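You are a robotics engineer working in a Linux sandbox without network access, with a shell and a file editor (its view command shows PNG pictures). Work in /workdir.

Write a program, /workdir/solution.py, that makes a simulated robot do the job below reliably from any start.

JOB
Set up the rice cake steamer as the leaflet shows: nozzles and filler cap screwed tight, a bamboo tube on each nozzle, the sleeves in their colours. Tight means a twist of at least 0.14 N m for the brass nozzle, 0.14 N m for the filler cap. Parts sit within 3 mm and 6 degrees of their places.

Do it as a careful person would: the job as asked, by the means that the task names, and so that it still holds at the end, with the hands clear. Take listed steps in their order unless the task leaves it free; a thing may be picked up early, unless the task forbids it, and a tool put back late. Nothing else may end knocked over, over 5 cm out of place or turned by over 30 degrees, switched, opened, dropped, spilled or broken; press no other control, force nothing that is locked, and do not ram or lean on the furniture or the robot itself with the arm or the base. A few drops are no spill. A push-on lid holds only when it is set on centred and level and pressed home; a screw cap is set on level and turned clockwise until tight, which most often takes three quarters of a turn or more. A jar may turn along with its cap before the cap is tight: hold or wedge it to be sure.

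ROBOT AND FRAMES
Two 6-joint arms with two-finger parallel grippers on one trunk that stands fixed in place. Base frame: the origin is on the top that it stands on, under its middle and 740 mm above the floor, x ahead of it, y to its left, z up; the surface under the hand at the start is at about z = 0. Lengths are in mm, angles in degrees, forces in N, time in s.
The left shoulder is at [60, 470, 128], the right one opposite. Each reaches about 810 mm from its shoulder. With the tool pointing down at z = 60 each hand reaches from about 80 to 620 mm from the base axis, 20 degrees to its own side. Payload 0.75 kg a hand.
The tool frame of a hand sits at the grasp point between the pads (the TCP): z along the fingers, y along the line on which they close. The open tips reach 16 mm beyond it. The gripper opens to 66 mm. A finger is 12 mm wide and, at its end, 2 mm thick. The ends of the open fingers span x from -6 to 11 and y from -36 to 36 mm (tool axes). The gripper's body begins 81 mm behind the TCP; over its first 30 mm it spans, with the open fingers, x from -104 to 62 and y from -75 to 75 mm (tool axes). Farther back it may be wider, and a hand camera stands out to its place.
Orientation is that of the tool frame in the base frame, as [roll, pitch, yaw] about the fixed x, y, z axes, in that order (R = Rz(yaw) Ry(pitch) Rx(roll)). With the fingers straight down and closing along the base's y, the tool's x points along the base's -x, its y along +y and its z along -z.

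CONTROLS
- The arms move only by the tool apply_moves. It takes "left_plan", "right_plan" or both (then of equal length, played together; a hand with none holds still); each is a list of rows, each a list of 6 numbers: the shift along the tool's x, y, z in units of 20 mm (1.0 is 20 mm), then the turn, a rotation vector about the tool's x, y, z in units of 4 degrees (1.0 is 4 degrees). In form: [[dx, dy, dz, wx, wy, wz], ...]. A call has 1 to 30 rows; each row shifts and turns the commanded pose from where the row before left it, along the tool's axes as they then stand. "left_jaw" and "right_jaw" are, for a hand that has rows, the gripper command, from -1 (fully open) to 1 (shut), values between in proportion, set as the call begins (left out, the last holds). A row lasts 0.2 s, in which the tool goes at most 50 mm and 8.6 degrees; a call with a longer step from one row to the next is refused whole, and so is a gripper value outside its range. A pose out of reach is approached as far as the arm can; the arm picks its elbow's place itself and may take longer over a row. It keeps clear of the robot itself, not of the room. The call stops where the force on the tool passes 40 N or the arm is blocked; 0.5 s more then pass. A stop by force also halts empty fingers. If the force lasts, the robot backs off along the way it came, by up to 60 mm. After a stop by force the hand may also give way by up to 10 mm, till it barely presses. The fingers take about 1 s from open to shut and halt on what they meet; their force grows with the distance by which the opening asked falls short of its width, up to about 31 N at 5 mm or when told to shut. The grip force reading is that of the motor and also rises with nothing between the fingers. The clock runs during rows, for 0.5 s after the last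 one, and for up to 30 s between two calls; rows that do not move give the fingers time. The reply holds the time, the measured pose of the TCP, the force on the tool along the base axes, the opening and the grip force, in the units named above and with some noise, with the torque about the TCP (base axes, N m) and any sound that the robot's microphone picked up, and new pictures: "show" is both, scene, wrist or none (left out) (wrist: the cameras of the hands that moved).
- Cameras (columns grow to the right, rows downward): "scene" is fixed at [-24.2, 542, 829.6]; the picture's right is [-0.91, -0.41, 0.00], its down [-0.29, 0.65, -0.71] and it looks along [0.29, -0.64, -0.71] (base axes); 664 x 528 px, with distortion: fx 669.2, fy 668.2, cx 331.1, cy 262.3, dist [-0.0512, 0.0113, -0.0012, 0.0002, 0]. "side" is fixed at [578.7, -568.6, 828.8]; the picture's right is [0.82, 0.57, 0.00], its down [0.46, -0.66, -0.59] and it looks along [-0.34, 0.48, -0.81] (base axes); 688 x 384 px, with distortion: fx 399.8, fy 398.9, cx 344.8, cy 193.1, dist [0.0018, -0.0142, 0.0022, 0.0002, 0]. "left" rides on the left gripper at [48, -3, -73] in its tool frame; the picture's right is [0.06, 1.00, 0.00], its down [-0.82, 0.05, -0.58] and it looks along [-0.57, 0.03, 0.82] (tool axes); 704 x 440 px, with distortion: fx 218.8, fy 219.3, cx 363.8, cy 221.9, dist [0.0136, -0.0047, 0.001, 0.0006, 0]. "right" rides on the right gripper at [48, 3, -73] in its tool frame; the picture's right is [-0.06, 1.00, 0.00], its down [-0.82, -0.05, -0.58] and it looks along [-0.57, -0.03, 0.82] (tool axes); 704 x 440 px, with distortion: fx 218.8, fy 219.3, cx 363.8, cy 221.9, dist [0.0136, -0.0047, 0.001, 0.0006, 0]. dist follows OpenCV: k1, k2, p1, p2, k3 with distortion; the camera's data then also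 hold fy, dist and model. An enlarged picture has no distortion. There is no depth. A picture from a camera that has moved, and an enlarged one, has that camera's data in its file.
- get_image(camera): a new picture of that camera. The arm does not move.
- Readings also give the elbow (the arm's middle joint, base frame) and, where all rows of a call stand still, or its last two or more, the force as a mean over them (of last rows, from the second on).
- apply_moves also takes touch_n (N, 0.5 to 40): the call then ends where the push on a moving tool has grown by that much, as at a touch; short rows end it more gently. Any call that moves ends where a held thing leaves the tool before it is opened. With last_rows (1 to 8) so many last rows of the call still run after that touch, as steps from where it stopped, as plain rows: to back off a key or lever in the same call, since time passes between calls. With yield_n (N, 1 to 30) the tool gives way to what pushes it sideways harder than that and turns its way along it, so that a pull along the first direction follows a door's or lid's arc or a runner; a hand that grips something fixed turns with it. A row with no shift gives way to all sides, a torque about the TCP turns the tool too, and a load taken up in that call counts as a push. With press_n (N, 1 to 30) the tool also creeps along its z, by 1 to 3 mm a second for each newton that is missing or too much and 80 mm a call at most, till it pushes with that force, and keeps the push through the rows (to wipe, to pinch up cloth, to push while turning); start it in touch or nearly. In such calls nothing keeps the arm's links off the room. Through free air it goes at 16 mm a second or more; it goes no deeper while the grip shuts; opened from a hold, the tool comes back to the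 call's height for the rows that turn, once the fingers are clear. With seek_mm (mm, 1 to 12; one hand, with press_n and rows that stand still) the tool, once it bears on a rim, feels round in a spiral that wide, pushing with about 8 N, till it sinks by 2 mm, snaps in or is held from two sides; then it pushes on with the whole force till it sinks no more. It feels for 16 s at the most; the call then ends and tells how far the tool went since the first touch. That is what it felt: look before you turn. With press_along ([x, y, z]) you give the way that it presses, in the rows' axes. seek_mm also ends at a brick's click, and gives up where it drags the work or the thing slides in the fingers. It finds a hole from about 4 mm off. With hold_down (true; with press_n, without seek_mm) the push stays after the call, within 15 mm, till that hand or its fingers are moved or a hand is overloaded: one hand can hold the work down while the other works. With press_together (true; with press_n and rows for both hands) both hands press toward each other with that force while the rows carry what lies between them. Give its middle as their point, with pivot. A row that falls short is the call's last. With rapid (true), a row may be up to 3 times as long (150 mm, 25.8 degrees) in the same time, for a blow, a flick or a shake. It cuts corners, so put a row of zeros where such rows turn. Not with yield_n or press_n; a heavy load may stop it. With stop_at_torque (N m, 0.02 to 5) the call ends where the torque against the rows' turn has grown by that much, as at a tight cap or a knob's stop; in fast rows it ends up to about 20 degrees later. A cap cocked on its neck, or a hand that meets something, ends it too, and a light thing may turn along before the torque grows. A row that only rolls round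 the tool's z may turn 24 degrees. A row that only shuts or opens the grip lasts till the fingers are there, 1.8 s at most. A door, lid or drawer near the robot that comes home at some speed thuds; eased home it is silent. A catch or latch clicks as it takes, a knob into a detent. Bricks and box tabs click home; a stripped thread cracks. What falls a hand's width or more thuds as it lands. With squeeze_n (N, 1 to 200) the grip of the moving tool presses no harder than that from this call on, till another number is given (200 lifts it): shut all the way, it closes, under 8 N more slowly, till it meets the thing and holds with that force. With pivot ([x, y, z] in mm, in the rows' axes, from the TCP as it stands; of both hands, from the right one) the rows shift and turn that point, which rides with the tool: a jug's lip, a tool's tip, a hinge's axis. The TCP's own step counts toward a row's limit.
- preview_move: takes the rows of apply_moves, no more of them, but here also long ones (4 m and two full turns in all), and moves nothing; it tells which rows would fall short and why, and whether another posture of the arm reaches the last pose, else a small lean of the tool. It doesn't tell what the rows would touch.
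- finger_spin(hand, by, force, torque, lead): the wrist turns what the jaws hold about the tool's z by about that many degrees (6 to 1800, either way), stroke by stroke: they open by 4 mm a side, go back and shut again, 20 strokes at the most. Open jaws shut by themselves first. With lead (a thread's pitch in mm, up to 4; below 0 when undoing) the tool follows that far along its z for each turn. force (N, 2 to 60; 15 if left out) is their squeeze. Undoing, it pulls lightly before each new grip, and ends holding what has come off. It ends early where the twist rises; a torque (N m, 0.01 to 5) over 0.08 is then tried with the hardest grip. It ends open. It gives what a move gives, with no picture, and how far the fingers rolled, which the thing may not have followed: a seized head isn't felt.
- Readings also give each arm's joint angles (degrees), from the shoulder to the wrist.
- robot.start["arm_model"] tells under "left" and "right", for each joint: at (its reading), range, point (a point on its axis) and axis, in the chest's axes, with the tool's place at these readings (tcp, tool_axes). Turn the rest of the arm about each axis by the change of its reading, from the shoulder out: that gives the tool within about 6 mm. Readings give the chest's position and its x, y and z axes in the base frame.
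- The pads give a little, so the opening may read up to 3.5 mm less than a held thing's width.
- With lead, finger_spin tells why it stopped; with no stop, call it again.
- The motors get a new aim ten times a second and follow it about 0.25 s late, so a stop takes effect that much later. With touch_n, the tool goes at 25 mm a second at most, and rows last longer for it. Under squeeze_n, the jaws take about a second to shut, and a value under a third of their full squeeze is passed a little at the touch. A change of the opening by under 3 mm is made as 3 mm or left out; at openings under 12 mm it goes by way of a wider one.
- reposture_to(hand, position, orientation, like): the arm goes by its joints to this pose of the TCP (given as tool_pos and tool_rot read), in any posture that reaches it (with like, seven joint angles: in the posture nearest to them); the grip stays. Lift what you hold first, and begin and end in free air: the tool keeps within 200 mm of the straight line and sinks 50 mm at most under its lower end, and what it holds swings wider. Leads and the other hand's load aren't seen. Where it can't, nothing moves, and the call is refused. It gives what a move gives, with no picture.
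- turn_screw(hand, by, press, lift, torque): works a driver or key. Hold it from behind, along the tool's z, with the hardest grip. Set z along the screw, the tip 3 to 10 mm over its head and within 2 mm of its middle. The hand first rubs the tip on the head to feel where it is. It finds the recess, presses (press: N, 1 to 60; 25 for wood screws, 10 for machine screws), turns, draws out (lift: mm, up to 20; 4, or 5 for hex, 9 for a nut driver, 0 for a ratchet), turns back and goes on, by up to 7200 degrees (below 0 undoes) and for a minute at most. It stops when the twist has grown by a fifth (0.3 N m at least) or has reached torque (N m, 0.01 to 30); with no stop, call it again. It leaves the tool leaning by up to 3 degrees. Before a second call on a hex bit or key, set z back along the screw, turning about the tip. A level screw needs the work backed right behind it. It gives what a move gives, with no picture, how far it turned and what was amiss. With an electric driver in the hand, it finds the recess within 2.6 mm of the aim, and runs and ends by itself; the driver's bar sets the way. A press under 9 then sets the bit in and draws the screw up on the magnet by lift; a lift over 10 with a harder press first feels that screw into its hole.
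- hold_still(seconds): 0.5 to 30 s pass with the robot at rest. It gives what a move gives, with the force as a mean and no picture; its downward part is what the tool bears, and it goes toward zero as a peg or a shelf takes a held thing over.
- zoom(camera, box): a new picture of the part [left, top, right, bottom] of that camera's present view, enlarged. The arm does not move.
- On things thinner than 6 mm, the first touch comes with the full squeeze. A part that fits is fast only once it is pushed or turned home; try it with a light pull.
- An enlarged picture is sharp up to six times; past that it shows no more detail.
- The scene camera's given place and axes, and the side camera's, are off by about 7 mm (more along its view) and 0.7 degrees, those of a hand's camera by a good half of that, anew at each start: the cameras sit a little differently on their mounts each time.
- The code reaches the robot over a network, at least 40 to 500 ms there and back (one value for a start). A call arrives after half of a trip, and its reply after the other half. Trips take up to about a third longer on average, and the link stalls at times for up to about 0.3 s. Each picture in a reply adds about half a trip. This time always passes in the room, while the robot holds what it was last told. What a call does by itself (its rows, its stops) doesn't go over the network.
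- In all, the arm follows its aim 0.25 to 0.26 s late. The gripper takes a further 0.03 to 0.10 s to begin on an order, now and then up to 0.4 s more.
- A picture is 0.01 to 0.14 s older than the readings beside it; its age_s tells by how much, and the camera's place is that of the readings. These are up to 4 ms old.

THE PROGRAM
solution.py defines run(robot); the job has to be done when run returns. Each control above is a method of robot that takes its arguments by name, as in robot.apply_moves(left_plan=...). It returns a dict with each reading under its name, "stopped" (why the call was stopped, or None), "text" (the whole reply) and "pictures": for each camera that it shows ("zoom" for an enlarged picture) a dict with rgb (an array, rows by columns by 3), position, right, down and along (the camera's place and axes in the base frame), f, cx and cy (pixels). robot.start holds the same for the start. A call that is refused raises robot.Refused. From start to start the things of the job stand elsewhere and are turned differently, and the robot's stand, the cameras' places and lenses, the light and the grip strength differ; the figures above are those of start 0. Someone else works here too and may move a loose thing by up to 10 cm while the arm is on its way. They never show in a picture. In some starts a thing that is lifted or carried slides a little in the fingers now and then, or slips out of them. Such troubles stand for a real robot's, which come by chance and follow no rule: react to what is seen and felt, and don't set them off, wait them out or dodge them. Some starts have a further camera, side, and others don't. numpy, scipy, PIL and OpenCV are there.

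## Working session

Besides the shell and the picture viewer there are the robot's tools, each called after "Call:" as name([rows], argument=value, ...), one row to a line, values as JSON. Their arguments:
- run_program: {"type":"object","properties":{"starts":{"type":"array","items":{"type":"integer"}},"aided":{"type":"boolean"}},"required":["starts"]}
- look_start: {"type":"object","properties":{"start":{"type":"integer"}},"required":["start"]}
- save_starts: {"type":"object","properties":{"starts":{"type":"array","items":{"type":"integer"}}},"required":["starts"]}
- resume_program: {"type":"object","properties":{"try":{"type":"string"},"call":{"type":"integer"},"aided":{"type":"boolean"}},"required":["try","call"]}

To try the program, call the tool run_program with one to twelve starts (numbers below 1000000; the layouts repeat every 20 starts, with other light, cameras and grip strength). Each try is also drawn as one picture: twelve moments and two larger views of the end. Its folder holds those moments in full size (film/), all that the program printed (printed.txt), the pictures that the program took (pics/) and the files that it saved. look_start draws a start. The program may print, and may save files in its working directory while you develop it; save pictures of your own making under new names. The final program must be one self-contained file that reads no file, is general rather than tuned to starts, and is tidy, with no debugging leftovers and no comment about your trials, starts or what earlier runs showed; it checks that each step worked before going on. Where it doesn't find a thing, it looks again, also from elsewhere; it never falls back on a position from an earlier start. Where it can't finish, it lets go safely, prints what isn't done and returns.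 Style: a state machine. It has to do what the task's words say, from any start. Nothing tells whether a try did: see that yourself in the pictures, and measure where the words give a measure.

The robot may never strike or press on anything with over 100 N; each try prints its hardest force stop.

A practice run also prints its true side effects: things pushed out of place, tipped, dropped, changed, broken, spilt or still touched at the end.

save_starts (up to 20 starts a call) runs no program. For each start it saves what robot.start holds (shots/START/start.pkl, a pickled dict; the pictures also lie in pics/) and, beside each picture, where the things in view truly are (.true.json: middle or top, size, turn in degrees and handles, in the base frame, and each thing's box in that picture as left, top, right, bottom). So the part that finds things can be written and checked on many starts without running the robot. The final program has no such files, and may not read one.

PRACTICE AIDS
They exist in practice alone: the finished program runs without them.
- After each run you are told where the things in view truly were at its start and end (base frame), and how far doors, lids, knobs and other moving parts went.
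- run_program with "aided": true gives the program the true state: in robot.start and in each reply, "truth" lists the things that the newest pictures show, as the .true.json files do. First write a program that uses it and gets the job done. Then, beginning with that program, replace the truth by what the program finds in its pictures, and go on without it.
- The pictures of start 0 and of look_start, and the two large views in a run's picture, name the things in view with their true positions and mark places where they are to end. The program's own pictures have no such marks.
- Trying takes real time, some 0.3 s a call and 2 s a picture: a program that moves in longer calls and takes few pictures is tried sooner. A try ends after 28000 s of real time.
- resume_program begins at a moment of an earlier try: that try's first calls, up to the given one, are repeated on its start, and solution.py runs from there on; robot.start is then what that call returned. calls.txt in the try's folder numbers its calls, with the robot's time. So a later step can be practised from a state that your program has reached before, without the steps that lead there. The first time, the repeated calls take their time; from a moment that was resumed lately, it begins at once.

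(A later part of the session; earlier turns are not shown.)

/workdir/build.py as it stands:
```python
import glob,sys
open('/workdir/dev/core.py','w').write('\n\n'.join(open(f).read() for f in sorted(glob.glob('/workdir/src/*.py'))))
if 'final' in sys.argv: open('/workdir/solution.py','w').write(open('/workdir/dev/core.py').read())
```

```bash
cd /workdir; diff -r src028 src; cat src/50_scene.py
```

```text
diff -r src028/50_scene.py src/50_scene.py
20a21
>     corrections: int = 0        # how often it was taken hold of again there
123a125,128
>     def offset(self, part):
>         """How far the middle of a mounted part is from its place, along the boiler's axes."""
>         return place(inverse(self.seat(part.site, part.kind)), part.middle) - part.centre
> 
125,129c130,132
<         """How far a mounted part is from its place, as a share of what is allowed."""
<         local = inverse(self.seat(part.site, part.kind)) @ part.pose
<         middle = UP * part.shape.high / 2
<         off = np.maximum(place(local, middle) - middle, [-np.inf, -np.inf, 0])
<         return max(np.linalg.norm(off) / 3, tilt(local) / (6 * DEG))
---
>         """How far a mounted part is aside, too high or askew, as a share of what is allowed."""
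>         x, y, z = self.offset(part)
>         return max(np.linalg.norm([x, y, max(z, 0)]) / 3, tilt(inverse(self.boiler) @ part.pose) / (6 * DEG))
diff -r src028/80_job.py src/80_job.py
8a9
> MOST_ASIDE = 1.1            # for the middle of a tube under its sleeve, which has some play of its own
170,173c171,179
<     def judge(self, arm, part):
<         """Looks at a mounted part. It is done if it is fast and well in place; after setbacks, if it is in place."""
<         for each in self.eyes.inspect(arm, part):
<             each.done = each.fast and self.scene.misfit(each) < (0.65 if self.setbacks < 2 and not each.done else 0.87)
---
>     def judge(self, site, arm=None):
>         """Looks at what is uppermost at a site. It is done if it is fast and in place, at first with a wide margin."""
>         scene = self.scene
>         top = max(scene.mounted(site), key=lambda part: part.seat)
>         parts = self.eyes.inspect(arm or scene.nearest_arms(top.middle)[0], top)
>         strict = sum(part.corrections for part in parts) < 2 and not all(part.done for part in parts)
>         for part in parts:
>             leaning = strict and part is not top and np.hypot(*scene.offset(part)[:2]) > MOST_ASIDE
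>             part.done = part.fast and not leaning and scene.misfit(part) < (0.65 if strict else 0.87)
270c276
<         self.judge(self.scene.nearest_arms(part.middle)[0], part)
---
>         self.judge(part.site)
272a279
>         part.corrections += 1
305c312
<         self.judge(self.move.arm, self.move.part)
---
>         self.judge(self.move.site, self.move.arm)
315,316c322
<             part = max(self.scene.mounted(site), key=lambda part: part.seat)
<             self.judge(self.scene.nearest_arms(part.middle)[0], part)
---
>             self.judge(site)
# ---------------------------------------------------------------- what stands where, and ways between it

# Upright columns (x, y, radius, top) that enclose the camera pole and the arms' bases.
FIXTURES = [(0, 0, 52, 50), (0, 0, 38, 105), (-25, 0, 35, 900),
            (60, 470, 102, 22), (60, 470, 65, 175), (-80, 470, 62, 65),
            (60, -470, 102, 22), (60, -470, 65, 175), (-80, -470, 62, 65)]
TABLE_SIDES = 600.0
LEAFLET_TOP, LOOSE_TOP, TRAY_TOP = 265.0, 115.0, 20.0


@dataclass(eq=False)
class Part:
    kind: str
    pose: np.ndarray
    colour: str = None
    site: int = None            # where on the boiler it sits
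    seat: float = 0.0           # how high its foot is there
    fast: bool = False          # whether it was screwed tight, or pushed or slid all the way
    twist: float = 0.0          # N m that the wrist read when it was screwed tight
    done: bool = False          # whether it was then seen in its place
    corrections: int = 0        # how often it was taken hold of again there
    unseen: int = 0             # how many looks in a row did not find it there
    grip: np.ndarray = None     # its pose in the tool frame while it is held

    def __str__(self):
        return f"the {self.colour} sleeve" if self.colour else f"the {self.kind}"

    @property
    def shape(self):
        return SHAPES[self.kind]

    @property
    def body(self):
        return [(self.shape, np.zeros(3))]

    @property
    def centre(self):
        """Its middle in its own frame."""
        return UP * (self.shape.low + self.shape.high) / 2

    @property
    def middle(self):
        return place(self.pose, self.centre)

    @property
    def fallen(self):
        return is_fallen(self.pose)

    @property
    def top(self):
        return max(column[3] for column in self.columns())

    def rest_at(self, frame):
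        """Takes this pose, set upright or, if it has fallen, spun about its axis till its y is level."""
        spin = np.arctan2(-frame[2, 1], -frame[2, 0])
        self.pose = frame @ pose(about_z(spin)) if is_fallen(frame) else upright(frame)

    def spheres(self, frame):
        """Spheres that stay within its ends and reach its widest radius."""
        shape = self.shape
        inset = min(shape.radius, shape.high / 2)
        axis = np.outer(np.linspace(inset, shape.high - inset, int(shape.high / 25) + 1), UP)
        centres = (axis[:, None] + circle(6) * (shape.radius - inset)).reshape(-1, 3)
        return np.c_[place(frame, centres), np.full(len(centres), inset)]

    def columns(self):
        if self.fallen:
            return [(x, y, radius, z + radius) for x, y, z, radius in self.spheres(self.pose)]
        return [(*self.middle[:2], self.shape.radius, self.pose[2, 3] + self.shape.high)]


class Scene:
    """The things found so far, and how near an arm comes to them."""

    def __init__(self, arms):
        self.arms = arms
        self.parts = []
        self.boiler = None
        self.boiler_origin = None   # where it stood before a hand moved it
        self.boiler_astray = False  # whether it has to be looked for
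        self.vacated = []           # level places from which parts were taken
        self.drawing = None         # pose of the leaflet's drawing from above
        self.last_seen = None       # where a missing part was
        self.unrest = 0.0           # how freely other ways than the best are tried
        self.random = np.random.default_rng(0)

    @property
    def floor(self):
        """How high the things may be whose places are not known."""
        return LEAFLET_TOP if self.drawing is None else LOOSE_TOP if self.missing() else TRAY_TOP

    def whim(self):
        """A random cost, so that what failed is not tried in the same way again."""
        return self.unrest * self.random.random()

    def nearest_arms(self, point):
        return sorted(self.arms, key=lambda arm: np.linalg.norm(point - arm.shoulder))

    def loose(self, kind, colour):
        return [part for part in self.parts if (part.kind, part.colour, part.site) == (kind, colour, None)]

    def missing(self):
        return [sort for sort, (count, *_) in STOCK.items()
                if sum((part.kind, part.colour) == sort for part in self.parts) < count]

    def forget(self, part):
        """Gives up a part's place: it has to be looked for."""
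        self.parts.remove(part)
        self.last_seen, part.site = part.middle, None

    def note_fall(self, part, site):
        """A part that fell over its site is looked for there first."""
        if site is not None and span(part.middle, self.seat(site, part.kind)[:3, 3]) < 20:
            part.site, part.seat, part.pose = site, SEATS[part.kind], self.seat(site, part.kind)
            part.fast, part.unseen = False, 1
        else:
            self.forget(part)

    def seat(self, site, kind):
        return self.boiler @ shift(*SITES[site] + UP * SEATS[kind])

    def mounted(self, site, kind=None):
        return [part for part in self.parts if site is not None and part.site == site and kind in (None, part.kind)]

    def offset(self, part):
        """How far the middle of a mounted part is from its place, along the boiler's axes."""
        return place(inverse(self.seat(part.site, part.kind)), part.middle) - part.centre

    def misfit(self, part):
        """How far a mounted part is aside, too high or askew, as a share of what is allowed."""
        x, y, z = self.offset(part)
        return max(np.linalg.norm([x, y, max(z, 0)]) / 3, tilt(inverse(self.boiler) @ part.pose) / (6 * DEG))

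    def boiler_body(self, without=None):
        """The boiler with what is mounted on it, but for one site."""
        body = BARE_BOILER[:1]
        for site, (stud, offset) in enumerate(BARE_BOILER[1:]):
            if site != without:
                body += [(part.shape, offset + UP * part.seat) for part in self.mounted(site)] or [(stud, offset)]
        return body

    def move_boiler(self, frame):
        for part in self.parts:
            if part.site is not None:
                part.pose = frame @ inverse(self.boiler) @ part.pose
        self.boiler = frame

    def columns(self, without=()):
        columns = list(FIXTURES)
        if self.boiler is not None:
            boiler = [(0, 0, 89, 78), (0, 84, 36, 66), (0, -84, 36, 66)]
            boiler += [(x, y, stud.radius, STUD_TOP) for stud, (x, y, _) in BARE_BOILER[1:]]
            columns += [(*place(self.boiler, (x, y, 0))[:2], radius, top) for x, y, radius, top in boiler]
        for part in self.parts:
            if part.grip is None and part not in without:
                columns += part.columns()
        return np.array(columns, float)

    def gauge(self, arm, opening=None, without=(), alone=False, floor=None):
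        """A function from joint angles to the arm's least clearance; if alone, as if empty and by itself."""
        columns, floor = self.columns(without), self.floor if floor is None else floor
        other = self.arms[1 - self.arms.index(arm)]
        neighbour = other.spheres(other.rest if alone else other.joints, FULL_OPENING)
        opening = arm.opening if opening is None else opening

        def clearance(joints):
            spheres = arm.spheres(joints, opening)
            if arm.held and not alone:
                spheres = np.r_[arm.held.spheres(arm.chain(joints)[0] @ arm.held.grip), spheres]
            centres, radii = spheres[:, :3], spheres[:, 3]
            beside = np.linalg.norm(centres[:, None, :2] - columns[:, :2], axis=2) - columns[:, 2]
            above = centres[:, 2:] - columns[:, 3]
            gaps = np.where((beside > 0) & (above > 0), np.hypot(beside, above), np.maximum(beside, above)).min(1)
            apart = (np.linalg.norm(centres[:, None] - neighbour[:, :3], axis=2) - neighbour[:, 3]).min(1) - 25
            gaps = np.min([gaps, apart, TABLE_SIDES - abs(centres[:, 1]), centres[:, 2] - floor], axis=0)
            if self.drawing is not None:
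                before = place(inverse(self.drawing), centres)[:, 2]
                gaps = np.minimum(gaps, np.maximum(before, centres[:, 2] - LEAFLET_TOP) - 10)
            return (gaps - radii).min()

        return clearance

    def in_sight(self, arm, joints, points, without=()):
        """Which points the hand's camera would see from this posture: steeply, past the fingers and unscreened."""
        tool, links, _ = arm.chain(joints)
        camera = tool @ arm.eye
        x, y, depth = place(inverse(camera), points).T
        distance = np.linalg.norm(points - camera[:3, 3], axis=1)
        seen = ((abs(x) < 1.0 * depth) & (y < -0.08 * depth) & (y > -0.8 * depth) & (distance < 600)
                & (camera[2, 3] - points[:, 2] > 0.64 * distance))
        rays = points[seen, None] + np.linspace(0.01, 0.9, 22)[:, None] ** 1.5 * (camera[:3, 3] - points[seen, None])
        columns, limbs = self.columns(without), np.linspace(links[1:3], links[2:4], 7).reshape(-1, 3)
        beside = np.linalg.norm(rays[:, :, None, :2] - columns[:, :2], axis=3) - columns[:, 2]
        seen[seen] = ~(((beside < 0) & (rays[:, :, 2:] < columns[:, 3]))
                       .any((1, 2)) | (np.linalg.norm(rays[:, :, None] - limbs, axis=3) < 38).any((1, 2)))
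        return seen

    def route(self, arm, goal, margin=18.0):
        """Postures to pass through, the last of them the goal, that keep clear of everything."""
        clearance, start = self.gauge(arm), arm.joints
        reach = np.array([550, 550, 400, 250, 250, 110])

        def length(a, b):
            return np.linalg.norm((a - b) * reach)

        def free(a, b):
            stops = np.linspace(a, b, int(length(a, b) / 12) + 3)[1:-1]
            return all(clearance(joints) >= min(margin, *(gap + 0.08 * length(joints, end) for end, gap in ends))
                       for joints in self.random.permutation(stops))

        ends = [(end, clearance(end) - 2) for end in (start, goal)]
        if free(start, goal):
            return [goal]
        spread = np.array([0.25, 0.2, 0.2, 0.1, 0.15, 0.3])
        drawn_in = [np.r_[end[0], arm.rest[1:5], end[5]] for end in (start, goal, arm.rest)]
        for scale in (0.5, 1.0, 2.0):
            stops = (start + self.random.random((150, 1)) * (goal - start)
                     + scale * (self.random.normal(size=(150, 6)) * spread + [0, -0.25, 0, 0, 0.15, 0]))
            stops = [stop for stop in np.clip(stops, JOINT_LOW, JOINT_HIGH) if clearance(stop) > margin]
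            stops = sorted(stops, key=lambda stop: length(start, stop) + length(stop, goal))[:60] + drawn_in
            outward = [stop for stop in stops if free(start, stop)]
            inward = [stop for stop in stops if free(stop, goal)]
            ways = sorted(itertools.product(outward, inward),
                          key=lambda way: length(start, way[0]) + length(*way) + length(way[1], goal))
            for first, second in ways[:40]:
                if first is second:
                    return [first, goal]
                if free(first, second):
                    return [first, second, goal]
        raise Setback(f"no clear way for the {arm.name} arm")

    def travel(self, arm, goal, pace=1.0, opening=None):
        arm.play(self.route(arm, goal), pace, opening)

    def park(self, arm):
        if abs(arm.joints - arm.rest).max() > 5 * DEG:
            self.travel(arm, arm.rest, 0.7 if arm.held else 1.0)

    def make_way(self, arm):
        self.park(self.arms[1 - self.arms.index(arm)])
```

```bash
cd /workdir; cat src/80_job.py
```

```text
# ---------------------------------------------------------------- the job

ORDER = ("cap", "nozzle", "tube", "sleeve")
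SCREWED = ("cap", "nozzle")
LEANS = np.array([0, 8, 16, 24, 32, 40]) * DEG
FALLEN_LEANS = np.arange(-176, 180, 8) * DEG
SCREWING_REACH = 554.0      # from the shoulder, with the hand upright
MOST_TOWED = 40.0
MOST_ASIDE = 1.1            # for the middle of a tube under its sleeve, which has some play of its own
MOST_SETBACKS = 12          # for one step
MOST_CHOICES = 90           # for the whole job
TROUBLES = (Setback, ValueError, IndexError, cv2.error)     # the last three come of fits that have nothing to go by


@dataclass
class Move:
    """An arm takes a part to a site, or, with no site, to a spot from which it is taken anew."""
    cost: float
    arm: Arm
    part: Part
    pick: Stance
    place: Stance = None
    site: int = None
    setbacks: int = 0


def cheapest(options):
    return min(filter(None, options), key=lambda option: option.cost, default=None)


class Planner:
    """Chooses the part, the arm and the grip."""

    def __init__(self, scene, hands):
        self.scene, self.hands = scene, hands

    def at_site(self, arm, part, grip, site):
        rise = RIMS[part.kind] - SEATS[part.kind] + 15
        return self.hands.stance(arm, part, self.scene.seat(site, part.kind), grip, rise, self.scene.mounted(site),
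                                 pushing=part.kind == "tube")

    def at_spot(self, arm, part, grip, frame):
        rise = part.shape.high - pinch_height(grip) + 15
        return self.hands.stance(arm, part, frame, grip, rise, self.scene.mounted(part.site))

    def effort(self, lean, *stances):
        return sum(stance.cost for stance in stances) + 0.5 * (lean / (25 * DEG)) ** 2 + self.scene.whim()

    def moves(self, part, origin, site=None, spot=None):
        """The ways to take the part from the origin to the site, or else to the spot."""
        leans, heights = (FALLEN_LEANS, FALLEN_HOLDS[part.kind]) if is_fallen(origin) else (LEANS, [None])
        if spot is None or not is_fallen(spot):
            leans, heights = leans[abs(leans) < (1 if spot is None and part.kind in SCREWED else 81) * DEG], heights[:1]
        for arm, lean, height in itertools.product(self.scene.arms, leans, heights):
            grip = grip_for(part.kind, lean, height)
            pick = self.at_spot(arm, part, grip, origin)
            end = pick and (self.at_site(arm, part, grip, site) if spot is None
                            else self.at_spot(arm, part, grip, spot))
            if end:
                yield Move(self.effort(lean, pick, end), arm, part, pick, end, site)

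    def spots(self):
        """Level places where a part can be stood for a while."""
        others = [other for other in self.scene.parts if other.grip is None]
        return [spot for spot in [self.scene.boiler @ shift(0, 0, LID.high), *self.scene.vacated]
                if all(span(other.middle, spot[:3, 3]) > 45 for other in others)]

    def by_way_of(self, spots, part, origin, onward):
        """The first moves of the ways that lead over these spots; onward gives the best move from a spot."""
        for spot in spots:
            first = cheapest(self.moves(part, origin, spot=spot))
            second = first and onward(spot)
            if second:
                first.cost += second.cost + 1
                yield first

    def best_move(self, part, origin, site):
        """The first move of the easiest way to the site, straight or over one spot, or None."""
        def straight(frame):
            return cheapest(self.moves(part, frame, site))

        move = straight(origin)
        if move and move.cost < 5:
            return move
        return cheapest([move, *self.by_way_of(self.spots(), part, origin, straight)])

    def turn_round(self, part, site):
        """A move that lays a fallen part elsewhere, so that it can be stood up, or None."""
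        if not any(self.moves(part, part.pose, spot=part.pose)):
            return None
        columns, table = self.scene.columns([part]), squares((80, 430), (-336, 340)) + GROUND * UP
        roomy = table[(span(table[:, None], columns) > columns[:, 2] + 70).all(1)]
        spots = resting(part.kind, roomy[np.argsort(span(roomy, part.middle))[:12]], SLOPES[part.kind][1])
        return next(self.by_way_of(self.scene.random.permutation(spots)[:60], part, part.pose,
                                   lambda spot: self.best_move(part, spot, site)), None)

    def first_move(self, parts, site):
        """How best to begin getting one of these parts to the site."""
        move = cheapest(move for part in parts for move in self.moves(part, part.pose, site))
        if not move or move.cost >= 5:
            move = cheapest(self.best_move(part, part.pose, site) for part in parts)
        move = move or cheapest(self.turn_round(part, site) for part in parts if part.fallen)
        if not move:
            for part in parts:
                self.scene.forget(part)
            raise Setback(f"{parts[0]} can't be brought to its place")
        return move

    def hold(self, part, height=None):
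        """The easiest way to take hold of something on the boiler."""
        moves = []
        for arm, lean in itertools.product(self.scene.arms, LEANS[:1] if part.kind in SCREWED else LEANS):
            pick = self.at_spot(arm, part, grip_for(part.kind, lean, height), part.pose)
            moves.append(pick and Move(self.effort(lean, pick), arm, part, pick, site=part.site))
        if not any(moves):
            raise Setback(f"{part} can't be gripped on the boiler")
        return cheapest(moves)

    def pull(self):
        """The bare stud that is farthest beyond the reach of an upright hand, and the way it should go; or None."""
        scene, pulls = self.scene, []
        room = MOST_TOWED - np.linalg.norm((scene.boiler - scene.boiler_origin)[:2, 3])
        for site in range(len(SITES)):
            stud = Part("neck" if site == FILLER else "stud", scene.boiler @ shift(*SITES[site]), site=site)
            toward = (scene.nearest_arms(stud.middle)[0].shoulder - stud.middle) * [1, 1, 0]
            excess = np.linalg.norm(toward) - SCREWING_REACH
            if excess > 0 and room > 6 and not scene.mounted(site):
                pulls.append((excess, stud, unit(toward) * min(excess + 12, room)))
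        return max(pulls, key=lambda pull: pull[0])[1:] if pulls else None


class Job:
    """The state machine. Each state is a method that returns the next one."""

    def __init__(self, robot):
        self.link = Link(robot)
        self.scene = Scene([Arm(self.link, "left"), Arm(self.link, "right")])
        self.eyes = Eyes(self.scene)
        self.hands = Hands(self.scene, self.eyes)
        self.planner = Planner(self.scene, self.hands)
        self.colours = None     # of the sleeves, site by site
        self.move = None
        self.setbacks = 0       # since the last step was done
        self.choices = 0

    def run(self):
        state = self.get_bearings
        while state:
            try:
                state = state()
            except TROUBLES as setback:
                print(f"Setback: {setback}")
                self.setbacks += 1
                self.scene.unrest = min(0.4 * self.setbacks, 2.0)
                if self.move:
                    self.move.setbacks += 1
                state = self.recover if self.setbacks <= MOST_SETBACKS else self.give_up

    def steps_left(self):
        """The leaflet's steps that are not done, as (kind, site), the sites farthest from the loose parts first."""
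        scene, steps = self.scene, []
        for kind in ORDER:
            sites = [FILLER] if kind == "cap" else list(range(FILLER))
            loose = [part.middle for part in scene.parts if part.kind == kind and part.site is None]
            if loose:
                shoulder = scene.nearest_arms(np.mean(loose, axis=0))[0].shoulder
                sites.sort(key=lambda site: -np.linalg.norm(scene.seat(site, kind)[:3, 3] - shoulder))
            steps += [(kind, site) for site in sites if not any(part.done for part in scene.mounted(site, kind))]
        return steps

    def judge(self, site, arm=None):
        """Looks at what is uppermost at a site. It is done if it is fast and in place, at first with a wide margin."""
        scene = self.scene
        top = max(scene.mounted(site), key=lambda part: part.seat)
        parts = self.eyes.inspect(arm or scene.nearest_arms(top.middle)[0], top)
        strict = sum(part.corrections for part in parts) < 2 and not all(part.done for part in parts)
        for part in parts:
            leaning = strict and part is not top and np.hypot(*scene.offset(part)[:2]) > MOST_ASIDE
            part.done = part.fast and not leaning and scene.misfit(part) < (0.65 if strict else 0.87)

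    def get_bearings(self):
        """Finds the leaflet and the boiler, calibrates the arms on it, and reads the leaflet."""
        self.eyes.find_leaflet()
        self.eyes.find_boiler()
        calibration = Calibration(self.scene.arms, self.scene.boiler)
        for arm in self.scene.arms:
            self.eyes.calibrate(arm, calibration)
        self.scene.boiler_origin = self.scene.boiler
        self.colours = self.eyes.find_leaflet()
        return self.choose

    def find_boiler(self):
        expected = self.scene.boiler
        self.eyes.find_boiler()
        if np.linalg.norm((self.scene.boiler - expected)[:2, 3]) > 25:
            self.scene.boiler_origin = self.scene.boiler
        return self.choose

    def find_parts(self):
        self.eyes.search()
        return self.choose

    def choose(self):
        """Picks what to do next."""
        scene, steps = self.scene, self.steps_left()
        self.choices += 1
        if self.choices > MOST_CHOICES:
            return self.give_up
        if scene.boiler_astray:
            return self.find_boiler
        if any(arm.held for arm in scene.arms):
            return self.put_aside if self.move.site is None or self.move.setbacks > 3 else self.set_on
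        if scene.missing():
            return self.find_parts
        if any(part.site is not None and not part.done for part in scene.parts):
            return self.take_hold
        if not steps:
            return self.review
        if self.planner.pull():
            return self.pull_boiler
        kind, site = steps[0]
        self.move = self.planner.first_move(scene.loose(kind, self.colours[site] if kind == "sleeve" else None), site)
        return self.fetch

    def pull_boiler(self):
        """Draws the boiler a little nearer, so that a part can be screwed onto its far stud."""
        stud, way = self.planner.pull()
        move = self.planner.hold(stud)
        self.hands.approach(move.arm, stud, move.pick)
        self.scene.boiler_astray = True
        self.hands.tow(move.arm, way)
        return self.choose

    def fetch(self):
        move = self.move
        self.hands.approach(move.arm, move.part, move.pick)
        if move.part.kind != "tube" and not move.part.fallen and move.part.pose[2, 3] < TRAY_TOP:
            self.scene.vacated.append(move.part.pose)
        self.hands.lift(move.arm)
        return self.put_aside if move.site is None else self.set_on

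    def put_aside(self):
        """Stands the part on the spot that was planned, or else on any."""
        move, planner = self.move, self.planner
        arm, part = move.arm, move.part
        planned = move.site is None and move.setbacks < 3 and planner.at_spot(arm, part, part.grip, move.place.frame)
        stance = planned or cheapest(planner.at_spot(arm, part, part.grip, spot) for spot in planner.spots())
        if stance:
            self.hands.carry(arm, stance, 0)
        if stance and not is_fallen(stance.frame) and move.setbacks < 6:
            self.hands.put_down(arm, stance)
        else:
            self.hands.lay_down(arm)
        return self.choose

    def set_on(self):
        """Carries the part to its site and sets it on."""
        arm, part, site = self.move.arm, self.move.part, self.move.site
        stance = self.planner.at_site(arm, part, part.grip, site)
        if not stance:
            return self.put_aside
        if part.kind in SCREWED and is_like(part.grip, grip_for(part.kind, 0), 2.5, 2.5 * DEG):
            stance.frame = stance.frame @ pose(about_z(arm.reach(stance.tool)[5] + 150 * DEG))
        self.hands.carry(arm, stance, RIMS[part.kind] - SEATS[part.kind])
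        self.hands.check_grip(arm, stance)
        self.eyes.sight_boiler(arm)
        stance.frame = aligned(self.eyes.sight_seat(arm, site, part.kind), stance.frame)
        self.hands.enter(arm, stance)
        part.site, part.seat, part.fast, self.move.place = site, RIMS[part.kind] - DEPTHS[part.kind], False, stance
        return self.fasten

    def take_hold(self):
        """Looks again at a part that is on the boiler but not home, and grips it if that is still so."""
        part = min((part for part in self.scene.parts if part.site is not None and not part.done),
                   key=lambda part: part.seat)
        self.judge(part.site)
        if part.done:
            return self.choose
        part.corrections += 1
        only_askew = part.kind == "tube" and part.fast and (part.seat < SEATS["tube"] + 1.8
                                                            or self.scene.mounted(part.site, "sleeve"))
        self.move = move = self.planner.hold(part, TUBE_TOP_HOLD if only_askew else None)
        move.place = move.pick
        if part.kind in SCREWED:
            wrist = (150 if part.fast else -150) * DEG
            move.pick.frame = move.pick.frame @ pose(about_z(move.arm.reach(move.pick.tool)[5] - wrist))
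        self.hands.approach(move.arm, part, move.pick)
        return self.loosen if part.kind in SCREWED and part.fast else self.fasten

    def loosen(self):
        """Undoes a part that got tight before it was home."""
        arm, self.move.part.fast = self.move.arm, False
        arm.roll(-ROLL_RANGE - arm.joints[5], 12 * DEG)
        return self.fasten

    def fasten(self):
        arm, part = self.move.arm, self.move.part
        seat = aligned(self.scene.seat(part.site, part.kind), self.move.place.frame)
        if part.kind in SCREWED:
            self.hands.screw(arm, part)
        elif part.kind == "sleeve":
            self.hands.slide(arm, part, seat)
        elif pinch_height(part.grip) > TUBE_TOP_HOLD - 10:
            self.hands.straighten(arm, part, seat)
        else:
            self.hands.push(arm, part, seat)
        part.fast = True
        self.hands.withdraw(arm)
        return self.check

    def check(self):
        self.judge(self.move.site, self.move.arm)
        for part in self.scene.mounted(self.move.site):
            if not part.done:
                raise Setback(f"{part} is not home")
        self.setbacks, self.scene.unrest = 0, 0.0
        return self.choose

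    def review(self):
        """Looks once more at what is uppermost at each site."""
        for site in range(len(SITES)):
            self.judge(site)
        return self.choose if self.steps_left() else self.finish

    def get_clear(self, arm):
        """Frees a hand after a setback. It keeps hold only of a part that is not on the boiler."""
        part = arm.held
        if part and part.site is not None:
            self.hands.release(arm)
        elif part and not self.hands.has_hold(arm):
            self.hands.release(arm)
            self.scene.note_fall(part, self.move.site)
        self.hands.withdraw(arm)

    def recover(self):
        for arm in self.scene.arms:
            self.get_clear(arm)
        return self.choose if self.colours else self.get_bearings

    def give_up(self):
        """Puts down what is held, and says what is not done."""
        for arm in self.scene.arms:
            with suppress(*TROUBLES):
                self.get_clear(arm)
                if arm.held:
                    self.put_aside()
            with suppress(*TROUBLES):
                if arm.held:
                    self.hands.lay_down(arm)
                self.scene.park(arm)
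        print("Not done:", ", ".join(f"the {kind} at place {site + 1}" for kind, site in self.steps_left()))

    def finish(self):
        for arm in self.scene.arms:
            self.scene.park(arm)
        twist = min(part.twist for part in self.scene.parts if part.kind in SCREWED)
        misfit = max(map(self.scene.misfit, self.scene.parts))
        print(f"The steamer is set up: least twist read {twist:.2f} N m, worst misfit {misfit:.0%} of what is allowed.")


def run(robot):
    Job(robot).run()
```

```bash
cd /workdir; python3 build.py final; awk 'length>120' solution.py | wc -l; python3 -c "import solution; print('ok')"; grep -n "dbg\|truth\|open(" solution.py; cp solution.py solution030.py; cp -r src src030; head -40 solution.py
```

```text
0
ok
"""Sets up the rice cake steamer: filler cap, nozzles, tubes, sleeves.

Lengths are in mm and angles in radians. A pose is a 4 x 4 matrix, in the base frame unless said otherwise.
"""
import itertools
from contextlib import suppress
from dataclasses import dataclass

import cv2
import numpy as np

DEG = np.pi / 180
UP = np.array([0.0, 0.0, 1.0])


class Setback(Exception):
    """A step did not work; it may be tried again."""


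class Blocked(Setback):
    """A move ended at the force limit."""


# ---------------------------------------------------------------- geometry

def turn(vector):
    """Rotation matrix of a rotation vector."""
    return cv2.Rodrigues(np.asarray(vector, float))[0]


def turn_of(matrix):
    """Rotation vector of a rotation matrix or pose."""
    return cv2.Rodrigues(np.ascontiguousarray(matrix[:3, :3]))[0].ravel()


def about_y(angle):
    c, s = np.cos(angle), np.sin(angle)
    return np.array([[c, 0, s], [0, 1, 0], [-s, 0, c]])
```

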